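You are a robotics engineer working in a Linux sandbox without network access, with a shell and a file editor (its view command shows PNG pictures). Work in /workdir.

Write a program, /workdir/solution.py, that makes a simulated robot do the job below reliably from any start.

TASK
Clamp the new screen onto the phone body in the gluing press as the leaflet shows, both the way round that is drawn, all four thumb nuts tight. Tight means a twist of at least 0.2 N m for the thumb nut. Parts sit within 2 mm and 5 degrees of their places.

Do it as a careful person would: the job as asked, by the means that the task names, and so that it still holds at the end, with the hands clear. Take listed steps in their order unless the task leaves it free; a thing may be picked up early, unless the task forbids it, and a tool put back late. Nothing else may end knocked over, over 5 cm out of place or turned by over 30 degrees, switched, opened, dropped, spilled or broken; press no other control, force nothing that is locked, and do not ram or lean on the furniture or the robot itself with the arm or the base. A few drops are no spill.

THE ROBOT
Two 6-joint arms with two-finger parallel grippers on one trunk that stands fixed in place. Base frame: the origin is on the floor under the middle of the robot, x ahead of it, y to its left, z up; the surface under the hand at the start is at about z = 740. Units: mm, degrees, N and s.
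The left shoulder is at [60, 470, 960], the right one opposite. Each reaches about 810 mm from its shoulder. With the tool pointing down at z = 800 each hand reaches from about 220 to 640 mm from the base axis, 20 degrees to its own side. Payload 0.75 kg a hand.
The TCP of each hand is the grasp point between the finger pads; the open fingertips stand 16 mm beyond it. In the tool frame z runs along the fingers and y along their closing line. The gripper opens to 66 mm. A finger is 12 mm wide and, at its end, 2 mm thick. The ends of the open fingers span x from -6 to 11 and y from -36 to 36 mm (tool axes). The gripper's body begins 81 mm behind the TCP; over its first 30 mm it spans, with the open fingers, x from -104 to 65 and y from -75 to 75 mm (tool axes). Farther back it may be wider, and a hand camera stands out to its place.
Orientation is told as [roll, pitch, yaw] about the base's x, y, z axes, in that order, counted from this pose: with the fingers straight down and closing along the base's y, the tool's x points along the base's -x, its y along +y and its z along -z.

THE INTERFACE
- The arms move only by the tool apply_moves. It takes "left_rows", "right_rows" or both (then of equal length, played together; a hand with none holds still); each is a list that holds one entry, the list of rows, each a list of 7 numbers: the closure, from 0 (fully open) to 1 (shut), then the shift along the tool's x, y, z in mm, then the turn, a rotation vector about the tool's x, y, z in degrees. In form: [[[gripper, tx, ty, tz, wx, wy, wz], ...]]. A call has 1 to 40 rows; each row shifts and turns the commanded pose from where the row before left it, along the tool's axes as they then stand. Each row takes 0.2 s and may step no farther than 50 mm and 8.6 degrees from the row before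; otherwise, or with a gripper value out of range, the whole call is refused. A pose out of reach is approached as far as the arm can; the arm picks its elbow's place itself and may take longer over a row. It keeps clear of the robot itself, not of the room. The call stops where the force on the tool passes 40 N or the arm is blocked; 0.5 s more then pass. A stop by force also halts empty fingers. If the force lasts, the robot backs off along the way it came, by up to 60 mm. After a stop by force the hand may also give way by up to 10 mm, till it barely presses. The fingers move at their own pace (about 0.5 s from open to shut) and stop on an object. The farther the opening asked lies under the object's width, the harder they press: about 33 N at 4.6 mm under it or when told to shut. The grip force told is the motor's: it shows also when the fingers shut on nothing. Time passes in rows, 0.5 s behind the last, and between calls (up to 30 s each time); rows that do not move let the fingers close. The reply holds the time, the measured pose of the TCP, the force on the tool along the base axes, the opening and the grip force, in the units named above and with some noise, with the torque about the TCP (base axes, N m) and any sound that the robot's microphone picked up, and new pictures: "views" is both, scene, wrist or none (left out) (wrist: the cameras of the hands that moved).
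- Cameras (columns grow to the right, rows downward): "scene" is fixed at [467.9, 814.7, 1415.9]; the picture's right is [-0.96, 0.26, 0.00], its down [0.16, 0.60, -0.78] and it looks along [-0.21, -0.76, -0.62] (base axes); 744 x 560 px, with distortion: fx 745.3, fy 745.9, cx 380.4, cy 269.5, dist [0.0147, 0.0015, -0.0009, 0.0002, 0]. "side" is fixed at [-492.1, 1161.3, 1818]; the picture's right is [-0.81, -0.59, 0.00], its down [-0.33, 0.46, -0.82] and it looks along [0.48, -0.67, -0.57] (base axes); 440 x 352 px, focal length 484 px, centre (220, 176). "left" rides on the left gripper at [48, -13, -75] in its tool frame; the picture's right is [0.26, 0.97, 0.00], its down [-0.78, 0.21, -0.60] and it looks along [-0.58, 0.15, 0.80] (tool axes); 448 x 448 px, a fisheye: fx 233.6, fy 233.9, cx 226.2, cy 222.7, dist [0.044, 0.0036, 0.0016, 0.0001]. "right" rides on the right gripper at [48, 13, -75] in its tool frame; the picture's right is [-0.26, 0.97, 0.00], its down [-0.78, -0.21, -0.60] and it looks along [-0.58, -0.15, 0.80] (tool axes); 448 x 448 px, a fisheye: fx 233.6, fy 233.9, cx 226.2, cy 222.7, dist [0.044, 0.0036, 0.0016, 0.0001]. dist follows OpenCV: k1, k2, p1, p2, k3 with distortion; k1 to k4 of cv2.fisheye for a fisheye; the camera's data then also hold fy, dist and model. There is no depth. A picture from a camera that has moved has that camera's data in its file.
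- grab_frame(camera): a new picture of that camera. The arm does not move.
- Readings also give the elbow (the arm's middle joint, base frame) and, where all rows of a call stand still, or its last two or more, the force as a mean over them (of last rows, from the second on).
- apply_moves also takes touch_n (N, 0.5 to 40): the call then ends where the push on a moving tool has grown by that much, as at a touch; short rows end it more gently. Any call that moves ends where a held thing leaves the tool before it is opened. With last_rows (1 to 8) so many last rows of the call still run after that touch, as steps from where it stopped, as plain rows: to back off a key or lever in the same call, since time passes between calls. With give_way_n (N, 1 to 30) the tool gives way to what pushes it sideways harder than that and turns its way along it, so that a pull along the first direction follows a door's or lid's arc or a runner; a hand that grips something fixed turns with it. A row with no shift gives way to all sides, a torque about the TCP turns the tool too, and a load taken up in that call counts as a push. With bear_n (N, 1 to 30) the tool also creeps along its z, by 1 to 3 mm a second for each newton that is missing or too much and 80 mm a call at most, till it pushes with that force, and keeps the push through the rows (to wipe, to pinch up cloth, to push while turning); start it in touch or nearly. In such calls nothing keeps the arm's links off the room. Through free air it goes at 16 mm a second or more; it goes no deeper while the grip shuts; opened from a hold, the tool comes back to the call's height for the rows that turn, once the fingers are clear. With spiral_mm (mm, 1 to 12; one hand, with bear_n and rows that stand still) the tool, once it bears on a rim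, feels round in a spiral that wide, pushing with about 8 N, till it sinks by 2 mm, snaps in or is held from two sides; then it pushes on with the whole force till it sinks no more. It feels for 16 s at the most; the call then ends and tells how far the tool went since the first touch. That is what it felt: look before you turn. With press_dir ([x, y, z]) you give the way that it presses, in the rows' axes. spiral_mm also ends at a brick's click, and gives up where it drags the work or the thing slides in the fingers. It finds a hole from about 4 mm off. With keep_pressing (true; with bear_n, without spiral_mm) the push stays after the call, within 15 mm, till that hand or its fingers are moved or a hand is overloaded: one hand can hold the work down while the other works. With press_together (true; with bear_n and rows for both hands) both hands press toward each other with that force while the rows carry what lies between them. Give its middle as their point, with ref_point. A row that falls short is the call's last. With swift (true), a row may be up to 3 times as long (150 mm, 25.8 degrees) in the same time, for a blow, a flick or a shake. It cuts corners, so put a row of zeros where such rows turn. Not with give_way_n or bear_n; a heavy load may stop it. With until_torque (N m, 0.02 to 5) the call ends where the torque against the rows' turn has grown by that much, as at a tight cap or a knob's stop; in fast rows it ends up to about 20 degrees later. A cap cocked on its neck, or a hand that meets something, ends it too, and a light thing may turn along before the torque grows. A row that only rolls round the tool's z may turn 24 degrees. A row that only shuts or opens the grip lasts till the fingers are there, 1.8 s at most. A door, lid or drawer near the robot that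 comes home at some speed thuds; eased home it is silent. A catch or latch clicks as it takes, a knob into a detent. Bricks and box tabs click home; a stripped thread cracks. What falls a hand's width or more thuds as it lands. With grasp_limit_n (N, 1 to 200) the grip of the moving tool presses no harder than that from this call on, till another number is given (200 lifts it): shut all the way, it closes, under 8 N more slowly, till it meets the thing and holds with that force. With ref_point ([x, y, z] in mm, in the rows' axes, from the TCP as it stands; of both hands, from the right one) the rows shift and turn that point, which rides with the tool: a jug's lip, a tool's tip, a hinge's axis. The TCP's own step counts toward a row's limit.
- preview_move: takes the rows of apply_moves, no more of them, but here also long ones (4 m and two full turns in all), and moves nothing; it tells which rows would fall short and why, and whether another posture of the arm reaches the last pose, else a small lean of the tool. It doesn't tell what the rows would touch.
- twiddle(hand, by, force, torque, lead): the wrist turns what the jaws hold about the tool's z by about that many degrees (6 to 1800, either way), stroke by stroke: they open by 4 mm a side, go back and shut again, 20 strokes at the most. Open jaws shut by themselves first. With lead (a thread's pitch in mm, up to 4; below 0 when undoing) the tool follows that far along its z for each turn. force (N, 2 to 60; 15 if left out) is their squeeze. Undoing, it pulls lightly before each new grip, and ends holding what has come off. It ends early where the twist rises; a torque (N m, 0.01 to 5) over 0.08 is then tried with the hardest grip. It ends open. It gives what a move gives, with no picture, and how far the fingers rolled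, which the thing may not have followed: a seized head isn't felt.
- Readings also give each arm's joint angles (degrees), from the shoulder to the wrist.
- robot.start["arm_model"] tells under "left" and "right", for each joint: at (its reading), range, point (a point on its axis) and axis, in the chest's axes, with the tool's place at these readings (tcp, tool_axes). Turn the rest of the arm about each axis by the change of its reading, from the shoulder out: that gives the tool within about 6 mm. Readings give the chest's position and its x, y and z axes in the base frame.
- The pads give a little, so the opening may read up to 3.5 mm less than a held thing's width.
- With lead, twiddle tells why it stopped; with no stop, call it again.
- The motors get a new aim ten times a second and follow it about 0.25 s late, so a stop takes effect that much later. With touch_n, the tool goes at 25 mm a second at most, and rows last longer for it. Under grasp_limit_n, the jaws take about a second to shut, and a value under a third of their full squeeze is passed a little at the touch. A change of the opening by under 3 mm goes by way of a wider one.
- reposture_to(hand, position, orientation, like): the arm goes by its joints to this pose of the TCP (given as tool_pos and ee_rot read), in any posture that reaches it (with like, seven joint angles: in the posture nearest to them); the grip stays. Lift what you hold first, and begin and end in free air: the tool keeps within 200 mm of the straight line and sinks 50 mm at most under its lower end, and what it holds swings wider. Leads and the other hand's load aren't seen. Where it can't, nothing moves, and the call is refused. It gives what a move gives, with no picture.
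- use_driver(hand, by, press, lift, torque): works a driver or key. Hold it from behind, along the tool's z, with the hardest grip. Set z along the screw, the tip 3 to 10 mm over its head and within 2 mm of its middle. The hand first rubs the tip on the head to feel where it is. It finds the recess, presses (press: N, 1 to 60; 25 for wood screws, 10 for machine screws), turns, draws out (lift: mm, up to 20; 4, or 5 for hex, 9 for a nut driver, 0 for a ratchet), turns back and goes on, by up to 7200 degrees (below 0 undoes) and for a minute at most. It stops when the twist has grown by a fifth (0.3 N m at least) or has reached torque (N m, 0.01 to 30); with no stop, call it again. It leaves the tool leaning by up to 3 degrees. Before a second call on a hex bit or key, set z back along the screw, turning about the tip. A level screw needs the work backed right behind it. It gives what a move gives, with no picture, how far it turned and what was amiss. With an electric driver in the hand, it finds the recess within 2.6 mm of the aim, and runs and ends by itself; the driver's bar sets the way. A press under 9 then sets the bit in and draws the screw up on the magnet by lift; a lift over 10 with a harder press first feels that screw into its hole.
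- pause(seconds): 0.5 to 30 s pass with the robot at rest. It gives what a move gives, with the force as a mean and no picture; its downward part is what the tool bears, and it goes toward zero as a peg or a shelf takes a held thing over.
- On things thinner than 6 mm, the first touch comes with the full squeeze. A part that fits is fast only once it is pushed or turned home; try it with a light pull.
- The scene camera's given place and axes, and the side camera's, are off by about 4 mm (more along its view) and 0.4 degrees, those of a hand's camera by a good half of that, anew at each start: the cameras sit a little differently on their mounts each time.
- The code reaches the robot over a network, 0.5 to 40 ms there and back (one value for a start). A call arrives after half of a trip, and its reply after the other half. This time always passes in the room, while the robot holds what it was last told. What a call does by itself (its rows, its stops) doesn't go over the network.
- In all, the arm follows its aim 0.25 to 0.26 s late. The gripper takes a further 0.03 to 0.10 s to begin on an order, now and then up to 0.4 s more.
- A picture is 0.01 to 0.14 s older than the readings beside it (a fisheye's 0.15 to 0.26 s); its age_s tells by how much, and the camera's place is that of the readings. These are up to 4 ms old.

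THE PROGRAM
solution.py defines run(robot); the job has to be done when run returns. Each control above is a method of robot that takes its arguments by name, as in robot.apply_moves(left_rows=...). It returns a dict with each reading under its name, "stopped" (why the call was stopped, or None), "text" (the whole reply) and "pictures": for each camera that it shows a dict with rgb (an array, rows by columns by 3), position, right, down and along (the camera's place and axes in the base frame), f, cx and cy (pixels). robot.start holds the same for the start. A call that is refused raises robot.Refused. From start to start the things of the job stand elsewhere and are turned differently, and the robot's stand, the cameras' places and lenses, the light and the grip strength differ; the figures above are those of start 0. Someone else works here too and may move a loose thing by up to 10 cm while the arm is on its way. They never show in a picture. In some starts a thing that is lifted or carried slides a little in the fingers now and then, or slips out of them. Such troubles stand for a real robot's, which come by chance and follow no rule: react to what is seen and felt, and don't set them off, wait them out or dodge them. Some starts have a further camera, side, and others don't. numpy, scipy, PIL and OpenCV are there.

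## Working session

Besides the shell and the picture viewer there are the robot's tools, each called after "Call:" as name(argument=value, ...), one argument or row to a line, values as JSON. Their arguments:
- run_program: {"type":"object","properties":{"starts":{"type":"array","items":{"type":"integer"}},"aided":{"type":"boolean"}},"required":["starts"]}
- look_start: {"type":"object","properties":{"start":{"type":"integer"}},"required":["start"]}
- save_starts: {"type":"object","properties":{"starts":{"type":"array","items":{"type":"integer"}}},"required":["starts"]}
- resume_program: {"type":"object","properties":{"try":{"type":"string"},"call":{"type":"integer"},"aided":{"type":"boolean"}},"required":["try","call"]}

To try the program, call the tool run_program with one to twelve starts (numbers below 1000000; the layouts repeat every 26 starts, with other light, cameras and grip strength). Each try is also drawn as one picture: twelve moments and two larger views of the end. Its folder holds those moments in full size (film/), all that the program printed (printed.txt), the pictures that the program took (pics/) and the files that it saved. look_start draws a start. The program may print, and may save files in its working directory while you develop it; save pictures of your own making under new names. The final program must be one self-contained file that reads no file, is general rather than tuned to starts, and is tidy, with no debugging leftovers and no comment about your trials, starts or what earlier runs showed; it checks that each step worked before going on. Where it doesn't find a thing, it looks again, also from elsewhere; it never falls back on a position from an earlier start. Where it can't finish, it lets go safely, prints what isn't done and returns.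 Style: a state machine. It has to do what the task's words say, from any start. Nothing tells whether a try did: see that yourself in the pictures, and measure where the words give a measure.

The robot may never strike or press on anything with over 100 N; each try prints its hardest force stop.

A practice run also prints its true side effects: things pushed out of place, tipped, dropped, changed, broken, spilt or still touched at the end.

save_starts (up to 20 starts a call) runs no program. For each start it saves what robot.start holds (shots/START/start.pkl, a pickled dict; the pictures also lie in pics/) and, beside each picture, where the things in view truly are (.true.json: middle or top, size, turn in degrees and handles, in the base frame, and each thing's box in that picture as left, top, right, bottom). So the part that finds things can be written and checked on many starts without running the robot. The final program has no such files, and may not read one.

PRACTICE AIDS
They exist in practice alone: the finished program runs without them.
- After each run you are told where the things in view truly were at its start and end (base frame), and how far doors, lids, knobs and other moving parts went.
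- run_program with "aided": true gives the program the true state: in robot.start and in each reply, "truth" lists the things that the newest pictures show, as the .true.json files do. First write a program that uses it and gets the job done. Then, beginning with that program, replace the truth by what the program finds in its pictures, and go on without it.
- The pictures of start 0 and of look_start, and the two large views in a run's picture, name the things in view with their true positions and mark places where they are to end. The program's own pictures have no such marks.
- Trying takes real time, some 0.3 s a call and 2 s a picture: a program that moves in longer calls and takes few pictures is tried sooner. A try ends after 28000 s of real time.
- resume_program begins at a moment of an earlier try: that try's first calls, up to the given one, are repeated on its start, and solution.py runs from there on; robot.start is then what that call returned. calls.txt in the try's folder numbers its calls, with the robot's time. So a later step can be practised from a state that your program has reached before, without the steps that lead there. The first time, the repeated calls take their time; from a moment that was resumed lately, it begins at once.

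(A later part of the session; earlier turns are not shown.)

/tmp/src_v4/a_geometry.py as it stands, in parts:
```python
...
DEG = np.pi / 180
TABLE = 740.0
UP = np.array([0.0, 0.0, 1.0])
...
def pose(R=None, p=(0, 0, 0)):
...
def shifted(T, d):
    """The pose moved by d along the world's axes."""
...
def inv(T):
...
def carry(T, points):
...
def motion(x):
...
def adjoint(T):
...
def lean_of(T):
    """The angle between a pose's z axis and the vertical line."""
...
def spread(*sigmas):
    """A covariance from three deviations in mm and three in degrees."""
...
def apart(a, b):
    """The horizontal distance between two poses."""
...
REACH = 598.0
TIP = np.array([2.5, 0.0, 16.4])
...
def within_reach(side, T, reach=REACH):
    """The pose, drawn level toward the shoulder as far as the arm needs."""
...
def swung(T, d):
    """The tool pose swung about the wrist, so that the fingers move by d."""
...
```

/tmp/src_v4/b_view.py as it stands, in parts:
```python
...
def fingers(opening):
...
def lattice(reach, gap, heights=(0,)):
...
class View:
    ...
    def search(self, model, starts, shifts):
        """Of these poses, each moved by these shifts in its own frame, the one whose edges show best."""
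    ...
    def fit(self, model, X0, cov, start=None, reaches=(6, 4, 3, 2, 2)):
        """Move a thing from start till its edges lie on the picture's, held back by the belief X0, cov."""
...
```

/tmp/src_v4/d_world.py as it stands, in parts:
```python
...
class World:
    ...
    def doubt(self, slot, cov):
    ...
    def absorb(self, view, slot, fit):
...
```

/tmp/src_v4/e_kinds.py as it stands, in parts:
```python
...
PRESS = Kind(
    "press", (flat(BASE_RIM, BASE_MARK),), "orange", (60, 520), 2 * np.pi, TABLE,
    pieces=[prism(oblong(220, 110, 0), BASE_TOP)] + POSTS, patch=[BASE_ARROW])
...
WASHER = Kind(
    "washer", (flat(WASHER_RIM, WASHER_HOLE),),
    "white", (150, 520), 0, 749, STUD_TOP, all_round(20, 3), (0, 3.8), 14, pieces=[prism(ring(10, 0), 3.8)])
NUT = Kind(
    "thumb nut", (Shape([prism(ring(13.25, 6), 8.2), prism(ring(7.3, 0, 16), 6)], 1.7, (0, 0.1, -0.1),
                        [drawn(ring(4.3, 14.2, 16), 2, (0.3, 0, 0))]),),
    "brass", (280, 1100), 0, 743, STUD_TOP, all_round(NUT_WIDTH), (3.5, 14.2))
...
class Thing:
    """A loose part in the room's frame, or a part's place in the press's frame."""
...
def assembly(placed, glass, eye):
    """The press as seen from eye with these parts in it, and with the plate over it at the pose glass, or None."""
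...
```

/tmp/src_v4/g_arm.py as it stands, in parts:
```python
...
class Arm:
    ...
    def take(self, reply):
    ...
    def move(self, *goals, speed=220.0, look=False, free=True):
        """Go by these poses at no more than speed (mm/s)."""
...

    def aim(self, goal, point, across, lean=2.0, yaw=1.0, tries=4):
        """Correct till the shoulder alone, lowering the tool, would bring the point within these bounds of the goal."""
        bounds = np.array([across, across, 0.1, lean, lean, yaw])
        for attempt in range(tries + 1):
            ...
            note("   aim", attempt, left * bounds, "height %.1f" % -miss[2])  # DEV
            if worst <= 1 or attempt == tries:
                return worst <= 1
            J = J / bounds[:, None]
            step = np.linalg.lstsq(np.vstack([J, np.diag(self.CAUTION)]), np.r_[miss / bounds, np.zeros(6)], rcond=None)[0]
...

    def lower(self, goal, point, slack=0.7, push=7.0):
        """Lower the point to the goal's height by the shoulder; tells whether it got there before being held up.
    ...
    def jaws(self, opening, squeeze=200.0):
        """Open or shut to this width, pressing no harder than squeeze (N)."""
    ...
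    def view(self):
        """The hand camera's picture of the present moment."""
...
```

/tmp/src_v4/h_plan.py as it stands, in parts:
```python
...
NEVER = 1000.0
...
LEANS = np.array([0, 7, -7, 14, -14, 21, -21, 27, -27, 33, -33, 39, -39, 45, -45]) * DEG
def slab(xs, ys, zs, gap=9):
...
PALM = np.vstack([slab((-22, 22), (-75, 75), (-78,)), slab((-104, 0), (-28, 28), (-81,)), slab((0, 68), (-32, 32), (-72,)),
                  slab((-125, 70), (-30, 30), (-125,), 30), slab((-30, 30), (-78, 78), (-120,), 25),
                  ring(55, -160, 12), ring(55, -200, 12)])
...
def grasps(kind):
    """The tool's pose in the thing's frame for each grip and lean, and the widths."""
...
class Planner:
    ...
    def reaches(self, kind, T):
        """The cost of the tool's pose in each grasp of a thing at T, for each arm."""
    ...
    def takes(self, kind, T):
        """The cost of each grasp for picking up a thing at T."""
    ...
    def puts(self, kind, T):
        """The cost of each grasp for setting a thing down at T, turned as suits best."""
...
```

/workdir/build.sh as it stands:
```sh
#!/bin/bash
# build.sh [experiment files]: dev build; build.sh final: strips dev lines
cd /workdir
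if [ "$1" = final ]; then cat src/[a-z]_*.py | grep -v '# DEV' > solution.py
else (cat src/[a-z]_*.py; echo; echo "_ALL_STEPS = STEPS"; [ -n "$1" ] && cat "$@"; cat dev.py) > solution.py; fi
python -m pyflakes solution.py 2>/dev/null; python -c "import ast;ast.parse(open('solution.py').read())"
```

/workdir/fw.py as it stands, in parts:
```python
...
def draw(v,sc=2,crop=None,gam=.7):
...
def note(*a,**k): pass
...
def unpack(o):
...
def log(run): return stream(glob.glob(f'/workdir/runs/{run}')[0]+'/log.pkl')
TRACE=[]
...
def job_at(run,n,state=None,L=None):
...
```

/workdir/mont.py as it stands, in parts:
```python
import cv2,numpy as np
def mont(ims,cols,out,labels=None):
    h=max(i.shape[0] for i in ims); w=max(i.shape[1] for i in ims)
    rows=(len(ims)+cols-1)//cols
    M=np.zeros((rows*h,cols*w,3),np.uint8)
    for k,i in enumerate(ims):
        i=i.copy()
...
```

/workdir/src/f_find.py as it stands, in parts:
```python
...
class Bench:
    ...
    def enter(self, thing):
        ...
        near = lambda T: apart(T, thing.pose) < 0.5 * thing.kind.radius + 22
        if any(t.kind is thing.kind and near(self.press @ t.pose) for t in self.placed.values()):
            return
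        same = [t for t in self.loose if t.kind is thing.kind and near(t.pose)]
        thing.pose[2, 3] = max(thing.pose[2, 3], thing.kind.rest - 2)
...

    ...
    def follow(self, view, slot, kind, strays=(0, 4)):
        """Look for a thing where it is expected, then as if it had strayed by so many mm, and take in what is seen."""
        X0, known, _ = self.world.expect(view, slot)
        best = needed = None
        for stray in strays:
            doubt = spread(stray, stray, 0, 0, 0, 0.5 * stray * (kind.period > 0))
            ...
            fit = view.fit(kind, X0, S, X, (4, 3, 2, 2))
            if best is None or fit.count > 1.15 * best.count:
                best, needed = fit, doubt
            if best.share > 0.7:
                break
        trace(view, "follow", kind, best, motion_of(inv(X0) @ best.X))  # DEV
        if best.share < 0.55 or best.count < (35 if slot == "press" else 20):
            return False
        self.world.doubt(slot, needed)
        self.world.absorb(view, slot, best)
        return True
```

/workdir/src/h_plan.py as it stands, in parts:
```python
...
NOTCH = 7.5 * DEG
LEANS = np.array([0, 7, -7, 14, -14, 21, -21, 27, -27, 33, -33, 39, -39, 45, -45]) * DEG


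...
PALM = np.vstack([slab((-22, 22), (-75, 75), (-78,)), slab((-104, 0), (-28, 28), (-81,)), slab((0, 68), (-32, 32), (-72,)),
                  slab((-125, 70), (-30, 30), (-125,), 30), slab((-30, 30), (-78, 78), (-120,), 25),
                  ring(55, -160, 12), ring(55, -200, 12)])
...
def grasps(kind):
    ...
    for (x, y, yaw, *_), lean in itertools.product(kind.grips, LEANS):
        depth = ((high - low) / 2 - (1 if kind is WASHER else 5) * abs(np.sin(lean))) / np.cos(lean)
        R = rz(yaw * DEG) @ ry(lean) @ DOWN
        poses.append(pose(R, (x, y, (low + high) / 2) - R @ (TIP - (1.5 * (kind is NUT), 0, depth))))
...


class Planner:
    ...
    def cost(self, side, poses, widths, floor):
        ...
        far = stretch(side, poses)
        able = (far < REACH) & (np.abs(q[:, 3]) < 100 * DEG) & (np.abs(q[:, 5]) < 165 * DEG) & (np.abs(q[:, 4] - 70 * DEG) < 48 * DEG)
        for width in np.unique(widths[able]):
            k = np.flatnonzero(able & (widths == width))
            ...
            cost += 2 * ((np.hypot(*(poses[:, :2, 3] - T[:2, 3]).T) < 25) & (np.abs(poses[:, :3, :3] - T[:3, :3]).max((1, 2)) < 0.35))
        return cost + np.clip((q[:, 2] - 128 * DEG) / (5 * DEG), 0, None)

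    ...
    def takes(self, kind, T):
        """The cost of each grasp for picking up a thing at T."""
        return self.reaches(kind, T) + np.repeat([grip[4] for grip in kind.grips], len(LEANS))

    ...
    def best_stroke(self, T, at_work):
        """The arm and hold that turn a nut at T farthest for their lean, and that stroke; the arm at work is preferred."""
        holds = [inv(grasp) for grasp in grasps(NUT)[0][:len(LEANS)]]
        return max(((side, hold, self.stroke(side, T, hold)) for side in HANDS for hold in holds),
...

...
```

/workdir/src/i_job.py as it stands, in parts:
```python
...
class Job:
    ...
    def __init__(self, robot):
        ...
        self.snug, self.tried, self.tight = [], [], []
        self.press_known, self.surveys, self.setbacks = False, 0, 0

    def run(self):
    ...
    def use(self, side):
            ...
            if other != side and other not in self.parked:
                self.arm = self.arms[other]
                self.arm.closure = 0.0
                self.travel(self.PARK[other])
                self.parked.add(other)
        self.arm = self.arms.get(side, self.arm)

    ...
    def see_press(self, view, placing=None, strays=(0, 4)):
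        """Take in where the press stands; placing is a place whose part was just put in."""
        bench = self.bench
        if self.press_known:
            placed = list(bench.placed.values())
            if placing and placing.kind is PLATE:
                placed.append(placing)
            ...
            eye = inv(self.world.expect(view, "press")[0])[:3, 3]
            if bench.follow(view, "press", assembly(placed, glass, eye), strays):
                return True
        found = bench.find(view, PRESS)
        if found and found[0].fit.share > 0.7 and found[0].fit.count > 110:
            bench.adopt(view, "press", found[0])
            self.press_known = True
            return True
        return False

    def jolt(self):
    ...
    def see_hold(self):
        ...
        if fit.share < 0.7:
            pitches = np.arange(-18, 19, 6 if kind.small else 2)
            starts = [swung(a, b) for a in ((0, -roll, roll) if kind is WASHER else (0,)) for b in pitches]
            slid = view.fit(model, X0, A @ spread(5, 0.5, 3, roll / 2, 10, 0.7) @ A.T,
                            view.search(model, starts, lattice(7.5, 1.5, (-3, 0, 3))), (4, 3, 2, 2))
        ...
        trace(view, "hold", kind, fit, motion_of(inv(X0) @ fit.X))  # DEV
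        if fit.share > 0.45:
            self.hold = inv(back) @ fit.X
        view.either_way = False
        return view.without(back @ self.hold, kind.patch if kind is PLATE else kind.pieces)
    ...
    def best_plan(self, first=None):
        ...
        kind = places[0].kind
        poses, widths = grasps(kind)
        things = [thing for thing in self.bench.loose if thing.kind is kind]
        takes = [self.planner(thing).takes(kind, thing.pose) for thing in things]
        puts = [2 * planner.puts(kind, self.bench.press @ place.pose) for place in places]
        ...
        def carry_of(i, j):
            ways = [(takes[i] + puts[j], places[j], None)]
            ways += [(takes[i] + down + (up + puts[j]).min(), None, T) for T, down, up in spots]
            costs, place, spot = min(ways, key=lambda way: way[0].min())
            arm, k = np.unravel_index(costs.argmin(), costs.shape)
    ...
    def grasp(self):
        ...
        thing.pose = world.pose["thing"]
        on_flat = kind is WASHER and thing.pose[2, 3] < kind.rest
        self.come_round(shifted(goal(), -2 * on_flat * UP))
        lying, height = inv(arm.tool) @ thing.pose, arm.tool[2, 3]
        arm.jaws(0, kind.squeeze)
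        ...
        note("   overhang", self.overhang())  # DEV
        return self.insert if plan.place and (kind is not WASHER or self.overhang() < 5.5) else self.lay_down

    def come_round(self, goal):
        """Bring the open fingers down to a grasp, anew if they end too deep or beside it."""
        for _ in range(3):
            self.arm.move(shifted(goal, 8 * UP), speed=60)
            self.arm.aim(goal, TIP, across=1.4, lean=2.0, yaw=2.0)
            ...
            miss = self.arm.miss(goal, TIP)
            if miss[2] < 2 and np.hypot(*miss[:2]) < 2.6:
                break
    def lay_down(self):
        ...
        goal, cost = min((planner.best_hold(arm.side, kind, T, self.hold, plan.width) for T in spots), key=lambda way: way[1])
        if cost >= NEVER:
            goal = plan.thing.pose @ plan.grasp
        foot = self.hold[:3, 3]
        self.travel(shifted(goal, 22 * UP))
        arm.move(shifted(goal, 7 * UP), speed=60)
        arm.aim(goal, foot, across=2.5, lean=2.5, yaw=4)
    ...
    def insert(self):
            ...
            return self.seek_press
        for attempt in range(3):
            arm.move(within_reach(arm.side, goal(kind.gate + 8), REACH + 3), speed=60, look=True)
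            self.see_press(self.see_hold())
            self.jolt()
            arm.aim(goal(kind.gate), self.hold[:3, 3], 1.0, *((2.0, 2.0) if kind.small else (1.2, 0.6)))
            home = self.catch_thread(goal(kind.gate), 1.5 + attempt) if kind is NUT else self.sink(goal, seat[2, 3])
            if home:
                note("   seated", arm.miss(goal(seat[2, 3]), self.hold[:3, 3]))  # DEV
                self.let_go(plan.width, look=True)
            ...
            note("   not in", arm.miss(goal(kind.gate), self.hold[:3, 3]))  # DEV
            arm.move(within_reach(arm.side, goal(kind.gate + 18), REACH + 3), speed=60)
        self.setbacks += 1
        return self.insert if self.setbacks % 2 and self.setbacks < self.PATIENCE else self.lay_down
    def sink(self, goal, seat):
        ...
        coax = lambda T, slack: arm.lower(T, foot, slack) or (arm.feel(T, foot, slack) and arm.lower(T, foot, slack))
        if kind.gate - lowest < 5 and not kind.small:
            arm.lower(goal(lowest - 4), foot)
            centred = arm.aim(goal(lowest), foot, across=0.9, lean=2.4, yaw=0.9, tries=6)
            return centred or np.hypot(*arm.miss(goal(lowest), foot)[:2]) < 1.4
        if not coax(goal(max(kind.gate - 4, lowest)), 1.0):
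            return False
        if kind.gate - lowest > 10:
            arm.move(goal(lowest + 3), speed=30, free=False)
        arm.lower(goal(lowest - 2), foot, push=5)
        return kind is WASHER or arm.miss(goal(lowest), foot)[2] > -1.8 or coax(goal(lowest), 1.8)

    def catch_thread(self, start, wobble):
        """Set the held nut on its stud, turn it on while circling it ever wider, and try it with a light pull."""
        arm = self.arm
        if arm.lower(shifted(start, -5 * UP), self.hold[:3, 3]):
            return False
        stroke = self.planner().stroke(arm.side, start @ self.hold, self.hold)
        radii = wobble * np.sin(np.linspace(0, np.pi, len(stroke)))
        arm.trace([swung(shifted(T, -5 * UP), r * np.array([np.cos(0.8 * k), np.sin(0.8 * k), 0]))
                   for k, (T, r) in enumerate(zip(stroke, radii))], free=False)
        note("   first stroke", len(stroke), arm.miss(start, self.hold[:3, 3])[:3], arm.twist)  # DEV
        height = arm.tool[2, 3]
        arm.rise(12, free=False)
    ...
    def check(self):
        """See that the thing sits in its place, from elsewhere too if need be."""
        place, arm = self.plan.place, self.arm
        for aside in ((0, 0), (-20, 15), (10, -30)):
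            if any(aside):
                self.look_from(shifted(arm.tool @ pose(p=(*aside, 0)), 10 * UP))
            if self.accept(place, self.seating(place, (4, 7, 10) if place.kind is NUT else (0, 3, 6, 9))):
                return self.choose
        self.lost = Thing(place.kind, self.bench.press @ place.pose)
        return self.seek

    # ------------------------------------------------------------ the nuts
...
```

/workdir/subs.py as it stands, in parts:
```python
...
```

```bash
cd /workdir; python - <<'E'
from subs import sub
sub('f_find.py',
('''        if any(t.kind is thing.kind and near(self.press @ t.pose) for t in self.placed.values()):
            return
''','''        placed = list(self.placed.values())
        if any(t.kind is thing.kind and near(self.press @ t.pose) for t in placed if t.kind.small or t is placed[-1]):
            return
'''),
('''        """Look for a thing where it is expected, then as if it had strayed by so many mm, and take in what is seen."""''',
'''        """Look for a thing where it is expected, then as if it had strayed by so many mm, and take in what is seen.

        Gives the share of its edges that showed, or 0 if they were too few.
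        """'''),
('''            if best is None or fit.count > 1.15 * best.count:
                best, needed = fit, doubt
            if best.share > 0.7:
                break
''','''            if best is None or fit.count > 1.15 * best.count + 10 * (slot == "press"):
                best, needed = fit, doubt
            if best.share > (0.6 if slot == "press" else 0.7):
                break
'''),
('''        if best.share < 0.55 or best.count < (35 if slot == "press" else 20):
            return False
        self.world.doubt(slot, needed)
        self.world.absorb(view, slot, best)
        return True''','''        share, count = (0.35, 35) if slot == "press" else (0.55, 20)
        if best.share < share or best.count < count:
            return 0.0
        self.world.doubt(slot, needed)
        self.world.absorb(view, slot, best)
        return best.share'''))
sub('i_job.py',
('''        bench = self.bench
        if self.press_known:
            placed = list(bench.placed.values())
''','''        bench, share = self.bench, 0.0
        if self.press_known:
            placed = list(bench.placed.values())
'''),
('''            if bench.follow(view, "press", assembly(placed, glass, eye), strays):
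                return True
        found = bench.find(view, PRESS)
        if found and found[0].fit.share > 0.7 and found[0].fit.count > 110:
            bench.adopt(view, "press", found[0])
            self.press_known = True
            return True
        return False
''','''            share = bench.follow(view, "press", assembly(placed, glass, eye), strays)
        for find in bench.find(view, PRESS)[:1] if share < 0.6 else ():
            if find.fit.share > 0.7 and find.fit.count > 110 and (not share or apart(find.thing.pose, bench.press) > 6):
                bench.adopt(view, "press", find)
                self.press_known = True
                return True
        return share > 0
'''),
# hold seen
('''        if fit.share > 0.45:
            self.hold = inv(back) @ fit.X
''','''        self.hold_clear = fit.share > 0.6
        if fit.share > 0.45:
            self.hold = inv(back) @ fit.X
'''),
('''        self.press_known, self.surveys, self.setbacks = False, 0, 0
''','''        self.press_known = self.hold_clear = False
        self.surveys = self.setbacks = 0
'''),
('''        on_flat = kind is WASHER and thing.pose[2, 3] < kind.rest
        self.come_round(shifted(goal(), -2 * on_flat * UP))
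''','''        stacked = thing.fallen and not kind.small and thing.pose[2, 3] > TABLE + 20
        deeper = (2 if thing.pose[2, 3] < kind.rest else 0.7) if kind is WASHER else -1.2 * stacked
        self.come_round(shifted(goal(), -deeper * UP), 0.8 if stacked else 2)
'''),
('''        return self.insert if plan.place and (kind is not WASHER or self.overhang() < 5.5) else self.lay_down

    def come_round(self, goal):
        """Bring the open fingers down to a grasp, anew if they end too deep or beside it."""
        for _ in range(3):
''','''        if plan.place and kind is WASHER and self.setbacks < 4 and (self.overhang() > 5.5 or not self.hold_clear):
            self.setbacks += 1
            return self.lay_down
        return self.insert if plan.place else self.lay_down

    def come_round(self, goal, too_deep=2):
        """Bring the open fingers down to a grasp, anew if they end too deep or beside it."""
        for _ in range(4):
'''),
('''            if miss[2] < 2 and np.hypot(*miss[:2]) < 2.6:''','''            if miss[2] < too_deep and np.hypot(*miss[:2]) < 2.6:'''),
('''        if cost >= NEVER:
            goal = plan.thing.pose @ plan.grasp
        foot''','''        if cost >= NEVER:
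            goal = plan.thing.pose @ plan.grasp
            if plan.spot is not None:
                goal = shifted(goal, plan.spot[:3, 3] - plan.thing.pose[:3, 3])
        foot'''),
('''        for attempt in range(3):
            arm.move(within_reach(arm.side, goal(kind.gate + 8), REACH + 3), speed=60, look=True)
            self.see_press(self.see_hold())
            self.jolt()
            arm.aim(goal(kind.gate), self.hold[:3, 3], 1.0, *((2.0, 2.0) if kind.small else (1.2, 0.6)))
            home = self.catch_thread(goal(kind.gate), 1.5 + attempt) if kind is NUT else self.sink(goal, seat[2, 3])
            if home:
''','''        above = max(kind.gate, seat[2, 3] + 2) + 9
        for attempt in range(4):
            arm.move(within_reach(arm.side, goal(above), REACH + 3), speed=60, look=True)
            self.see_press(self.see_hold())
            stray = arm.aim(goal(kind.gate), self.hold[:3, 3], 1.0, *((2.0, 2.0) if kind.small else (1.2, 0.6)), least=1.5)
            if stray < 1.5 + attempt / 2 and (self.catch_thread(goal(kind.gate), 1.5 + attempt) if kind is NUT
                                              else self.sink(goal, seat[2, 3])):
'''),
('''            arm.move(within_reach(arm.side, goal(kind.gate + 18), REACH + 3), speed=60)
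''','''            arm.move(within_reach(arm.side, goal(above + 10), REACH + 3), speed=60)
'''),
('''        if kind.gate - lowest < 5 and not kind.small:
            arm.lower(goal(lowest - 4), foot)
            centred = arm.aim(goal(lowest), foot, across=0.9, lean=2.4, yaw=0.9, tries=6)
            return centred or np.hypot(*arm.miss(goal(lowest), foot)[:2]) < 1.4
        if not coax(goal(max(kind.gate - 4, lowest)), 1.0):
            return False
        if kind.gate - lowest > 10:
            arm.move(goal(lowest + 3), speed=30, free=False)
        arm.lower(goal(lowest - 2), foot, push=5)
        return kind is WASHER or arm.miss(goal(lowest), foot)[2] > -1.8 or coax(goal(lowest), 1.8)
''','''        if kind.gate - lowest < 5 and not kind.small:
            arm.lower(goal(lowest - 2), foot, push=3)
            self.see_press(self.see_hold())
            miss = arm.miss(goal(lowest), self.hold[:3, 3])
            self.jolt()
            return np.hypot(*miss[:2]) < 1.2 + self.setbacks / 8 and abs(miss[5]) < 1.2
        home = coax(goal(max(kind.gate - 4, lowest)), 1.0)
        if home:
            if kind.gate - lowest > 10:
                arm.move(goal(lowest + 3), speed=30, free=False)
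            arm.lower(goal(lowest - 2), foot, push=5)
            home = self.washer_on() if kind is WASHER else arm.miss(goal(lowest), foot)[2] > -1.8 or coax(goal(lowest), 1.8)
        self.jolt()
        return home

    def washer_on(self):
        """Whether the held washer is round its stud; one that has caught on the tip swings or slides in the fingers."""
        self.see_press(self.see_hold())
        T = inv(self.bench.press @ self.plan.place.pose) @ self.arm.tool @ self.hold
        note("   washer at", T[:3, 3], lean_of(T) / DEG, self.hold_clear)  # DEV
        return (self.hold_clear or self.setbacks > 0) and T[2, 3] < 8.5 and lean_of(T) < 15 * DEG
'''),
('''        arm = self.arm
        if arm.lower(shifted(start, -5 * UP), self.hold[:3, 3]):
''','''        arm = self.arm
        self.jolt()
        if arm.lower(shifted(start, -5 * UP), self.hold[:3, 3]):
'''),
('''        place, arm = self.plan.place, self.arm
        for aside in ((0, 0), (-20, 15), (10, -30)):
            if any(aside):
                self.look_from(shifted(arm.tool @ pose(p=(*aside, 0)), 10 * UP))
            if self.accept(place, self.seating(place, (4, 7, 10) if place.kind is NUT else (0, 3, 6, 9))):
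                return self.choose
        self.lost = Thing(place.kind, self.bench.press @ place.pose)
        return self.seek
''','''        place, arm, bench = self.plan.place, self.arm, self.bench
        for look, aside in enumerate(((0, 0), (-20, 15), (10, -30))):
            if place.kind is WASHER and look == 1:
                self.tamp(place)
            elif look:
                self.look_from(shifted(arm.tool @ pose(p=(*aside, 0)), 10 * UP))
            off = self.seating(place, (4, 7, 10) if place.kind is NUT else (0, 3, 6, 9))
            if self.accept(place, off):
                return self.choose
        if off is None:
            self.lost = Thing(place.kind, bench.press @ place.pose)
            return self.seek
        self.setbacks += 1
        bench.loose.append(Thing(place.kind, bench.press @ place.pose @ motion(off), fallen=True))
        return self.choose

    def tamp(self, place):
        """Press down a washer that may hang on its stud's tip, with a fingertip on either side of the stud."""
        arm = self.arm
        top = carry(self.bench.press @ place.pose, (0, 0, 3.8))
        goal = shifted(arm.tool, top - carry(arm.tool, TIP))
        arm.jaws(13)
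        arm.move(shifted(goal, 24 * UP), speed=60)
        arm.aim(shifted(goal, 8 * UP), TIP, across=1.2)
        arm.lower(goal, TIP, push=8)
        self.jolt()
        self.let_go(self.plan.width, look=True)
'''),
('''            ways += [(takes[i] + down + (up + puts[j]).min(), None, T) for T, down, up in spots]
''','''            ways += [(takes[i] + np.where(steep, 2 * self.RELAY_COST, down) + (up + puts[j]).min(), None, T)
                     for T, down, up in spots]
'''),
('''        poses, widths = grasps(kind)
        things =''','''        poses, widths = grasps(kind)
        steep = np.abs(poses[:, 2, 2]) < np.cos(STEEP)
        things ='''))
sub('g_arm.py',
('''    def aim(self, goal, point, across, lean=2.0, yaw=1.0, tries=4):
        """Correct till the shoulder alone, lowering the tool, would bring the point within these bounds of the goal."""
''','''    def aim(self, goal, point, across, lean=2.0, yaw=1.0, least=-np.inf, tries=4):
        """Correct till the shoulder alone, lowering the tool, would bring the point within these bounds of the goal.

        It ends early with less than the least height left.  Gives the miss as a multiple of the bounds.
        """
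'''),
('''            if worst <= 1 or attempt == tries:
                return worst <= 1
''','''            if worst <= 1 or attempt == tries or -miss[2] < least:
                return worst
'''))
sub('h_plan.py',
('''LEANS = np.array([0, 7, -7, 14, -14, 21, -21, 27, -27, 33, -33, 39, -39, 45, -45]) * DEG
''','''LEANS = np.array([0] + [sign * lean for lean in (7, 14, 21, 27, 33, 39, 45, 57, 69) for sign in (1, -1)]) * DEG
STEEP = 50 * DEG    # a grasp that leans more suits only a nut that lies on its side
'''),
('''slab((-125, 70), (-30, 30), (-125,), 30), slab((-30, 30), (-78, 78), (-120,), 25),''',
 '''slab((-125, 70), (-30, 30), (-125,), 30), slab((-22, 22), (-75, 75), (-105,), 25),'''),
('''        depth = ((high - low) / 2 - (1 if kind is WASHER else 5) * abs(np.sin(lean))) / np.cos(lean)
''','''        depth = ((high - low) / 2 - (1 if kind is WASHER else 5) * abs(np.sin(lean))) / np.cos(lean) if abs(lean) < STEEP else 5
'''),
('''        able = (far < REACH) & (np.abs(q[:, 3]) < 100 * DEG) & (np.abs(q[:, 5]) < 165 * DEG) & (np.abs(q[:, 4] - 70 * DEG) < 48 * DEG)
''','''        able = ((far < REACH) & (np.abs(q[:, 3:] - (0, 65 * DEG, 0)) < np.array([100, 53, 165]) * DEG).all(1)
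                & (np.abs(poses[:, 2, 2]) > np.cos(STEEP)) & ((poses[:, 2, :3] @ PALM.T).min(1) + poses[:, 2, 3] > TABLE))
'''),
('''        return cost + np.clip((q[:, 2] - 128 * DEG) / (5 * DEG), 0, None)''',
'''        return cost + np.clip((q[:, 2] - 128 * DEG) / (5 * DEG), 0, None) + np.clip(25 - q[:, 4] / DEG, 0, None) / 2'''),
('''        return self.reaches(kind, T) + np.repeat([grip[4] for grip in kind.grips], len(LEANS))''',
'''        steep = np.where(np.abs(LEANS) < STEEP, 0, 3 if kind is NUT else np.inf)
        return self.reaches(kind, T) + np.add.outer([grip[4] for grip in kind.grips], steep).ravel()'''),
('''        holds = [inv(grasp) for grasp in grasps(NUT)[0][:len(LEANS)]]''','''        holds = [inv(grasp) for grasp in grasps(NUT)[0][:(np.abs(LEANS) < STEEP).sum()]]'''))
E
./build.sh; python t76.py > /tmp/t76.out; tail -15 /tmp/t76.out | sed 's/.*\[\([0-9], [0-9], .*\)/\1/' | tr '\n' ' '; python t77.py
```

```text
5, 3, 1, 1, 1, 4, 4] 6, 2, 1, 1, 1, 4, 4] 5, 2, 1, 1, 1, 4, 4] 4, 2, 1, 1, 1, 4, 4] 7, 3, 1, 1, 1, 4, 4] 5, 2, 1, 1, 1, 4, 4] 4, 2, 1, 1, 1, 4, 4] 5, 2, 1, 1, 1, 4, 4] 7, 2, 1, 1, 1, 4, 4] 4, 3, 1, 1, 1, 4, 4] 5, 3, 1, 1, 1, 4, 4] 5, 3, 1, 1, 1, 4, 4] 4, 2, 1, 1, 1, 4, 4] 4, 2, 1, 1, 1, 4, 5] 5, 2, 1, 1, 1, 4, 4] start0 take b nut [ 686. -228.] m1.6 tilt0 3.3; strokes 14/21 44/0 44/0 44/0
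start1 take block [ 643. -273.] m1.6 tilt0 3.4; strokes 20/7 44/0 44/0 44/0
start12 strokes 44/0 19/14 44/0 44/0
start13 strokes 18/14 44/0 44/0 44/0
start16 strokes 44/0 44/0 44/0 44/0
start2 strokes 15/21 44/0 44/0 44/0
start20 strokes 44/0 16/14 44/0 44/0
start21 strokes 21/7 44/0 44/0 44/0
start24 take b nut [ 647. -223.] m1.5 tilt0 5.5; take b nut [ 661. -162.] m1.5 tilt0 11.8; strokes 22/7 44/0 44/0 44/0
start3 strokes 19/7 44/0 44/0 44/0
start4 put block [63. 29.] 3.4; strokes 14/27 44/0 44/0 44/0
start5 put block [63. 29.] 4.4; put b nut [92. 34.] 3.2; strokes 14/33 44/0 44/0 18/14
start7 take block [ 657. -221.] m1.6 tilt0 4.5; take b nut [568. -55.] m1.5 tilt41 5.1; strokes 13/27 44/0 44/0 19/14
start8 strokes 44/0 44/0 20/14 44/0
start9 strokes 18/21 44/0 44/0 44/0
```

```bash
cd /workdir; python - <<'E'
from subs import sub
sub('i_job.py',
('return (self.hold_clear or self.setbacks > 0) and T[2, 3] < 8.5 and lean_of(T) < 15 * DEG','return T[2, 3] < 8.5 and lean_of(T) < 15 * DEG'),
('''            pitches = np.arange(-18, 19, 6 if kind.small else 2)
            starts = [swung(a, b) for a in ((0, -roll, roll) if kind is WASHER else (0,)) for b in pitches]
''','''            pitches = np.arange(-30, 31, 6) if kind.small else np.arange(-18, 19, 2)
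            starts = [swung(a, b) for a in roll * np.arange(-2, 3)[slice(None) if kind is WASHER else slice(2, 3)] for b in pitches]
'''))
sub('i_job.py',('''            starts = [swung(a, b) for a in roll * np.arange(-2, 3)[slice(None) if kind is WASHER else slice(2, 3)] for b in pitches]
''','''            starts = [swung(a, b) for a in (range(-24, 25, 12) if kind is WASHER else (0,)) for b in pitches]
'''),
('''        if plan.place and kind is WASHER and self.setbacks < 4 and (self.overhang() > 5.5 or not self.hold_clear):''',
'''        askew = not self.hold_clear or abs(self.hold[1, 2]) > np.sin(9 * DEG)
        if plan.place and kind is WASHER and self.setbacks < 4 and (askew or self.overhang() > 5.5):'''))
E
cat > t81.py <<'E'
exec(open('fw.py').read())
for run,n in (('018_start12',360),('018_start2',252),('018_start24',320),('018_start0',454)):
    L=log(run);J=job_at(run,n+1,'insert',L);J.arm.take(unpack(L[n]));J.hold=inv(J.plan.grasp);TRACE.clear();t0=time.time();J.see_hold()
    print(run,TRACE[-1][2:4],TRACE[-1][4]/[1,1,1,DEG,DEG,DEG],'roll %.0f'%(np.arcsin(J.hold[1,2])/DEG),'%.1fs'%(time.time()-t0))
E
./build.sh; python t81.py
```

```text
018_start12 (np.float64(0.4583333333333333), 22) [ 0.59  2.2   0.74 -1.09 -1.47 -0.01] roll 2 0.4s
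018_start2 (np.float64(0.3541666666666667), 17) [ 2.05  0.96  1.23 -6.41 -1.05 -1.59] roll 0 0.4s
018_start24 (np.float64(1.0), 49) [ 0.47 -0.18  1.61  0.37 -0.03  0.09] roll -0 0.0s
018_start0 (np.float64(0.7254901960784313), 37) [-0.15  1.07 -0.21 -0.39 -0.08  0.  ] roll 0 0.1s
```

```bash
cd /workdir; cat > t82.py <<'E'
exec(open('fw.py').read())
ims=[]
for run,n in (('018_start12',360),('018_start2',252),('018_start2',254)):
    L=log(run);J=job_at(run,n+1,'insert',L);J.arm.take(unpack(L[n]));J.hold=inv(J.plan.grasp);view=J.see();view.either_way=True
    back=inv(J.world.mount[J.arm.side]);X0,A=back@J.hold,adjoint(inv(J.hold)@pose(p=TIP));R=[]
    for a in range(-36,37,12):
        for b in range(-36,37,12):
            X=view.search(washer_in_shade,[X0@motion(A@(0,0,0,a*DEG,b*DEG,0))],lattice(7.5,1.5,(-3,0,3)))
            f=view.fit(washer_in_shade,X0,A@spread(5,.5,3,15,15,.7)@A.T,X,(4,3,2,2));R.append((f.share,f.count,a,b,f))
    R.sort(key=lambda r:-r[1])
    for r in R[:3]: h=inv(back)@r[4].X;print(run,n,'%.2f'%r[0],*r[1:4],h[:3,3],h[:3,2])
    view.debug=R[0][4].debug;ims.append(draw(view,5,45))
cv2.imwrite('v/s.png',np.hstack(ims))
E
python t82.py
```

```text
018_start12 360 0.61 30 0 -12 [ 0.07 -0.3  15.23] [ 0.03  0.18 -0.98]
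018_start12 360 0.64 30 36 -24 [-0.02 -0.16 15.16] [ 0.04  0.15 -0.99]
018_start12 360 0.62 29 24 -24 [ 0.04 -0.14 14.96] [ 0.05  0.16 -0.99]
018_start2 252 0.49 24 12 0 [ 1.32  0.05 14.95] [-0.33  0.25 -0.91]
018_start2 252 0.46 22 0 0 [ 1.13  0.03 15.28] [-0.32  0.23 -0.92]
018_start2 252 0.44 22 24 0 [ 1.47  0.05 14.77] [-0.34  0.26 -0.9 ]
018_start2 254 0.48 23 24 -12 [ 0.69 -0.12 15.35] [-0.29  0.23 -0.93]
018_start2 254 0.48 23 36 0 [ 0.84 -0.12 15.43] [-0.31  0.24 -0.92]
018_start2 254 0.46 22 -12 0 [ 0.89 -0.11 15.46] [-0.31  0.24 -0.92]
```

View /workdir/v/s.png

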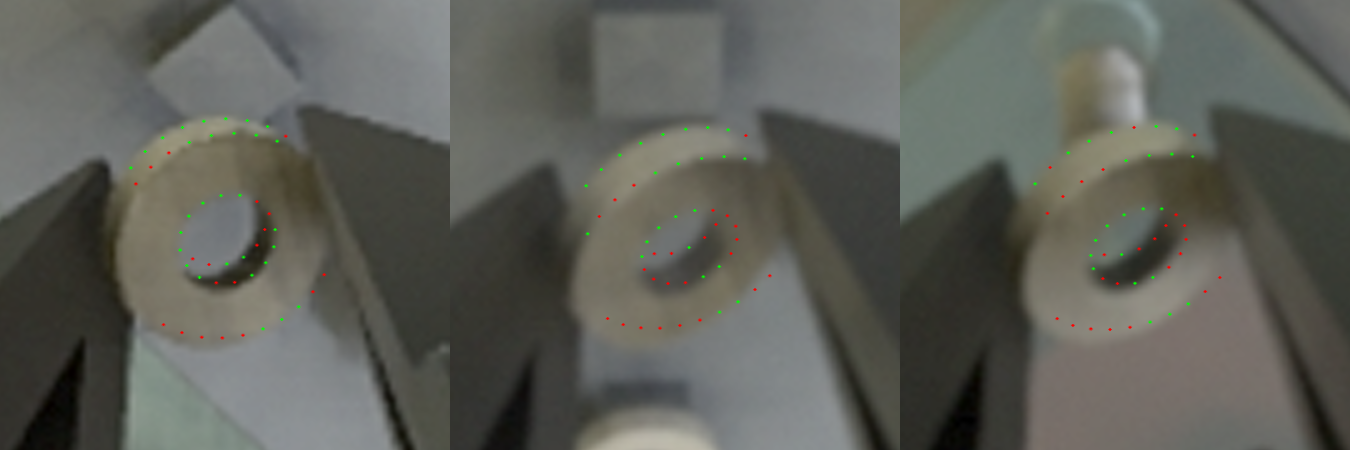

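```bash
cd /workdir && ./build.sh && wc -l solution.py && ls runs | tail -3
```

```text
2061 solution.py
018_start5
018_start7
018_start9
```

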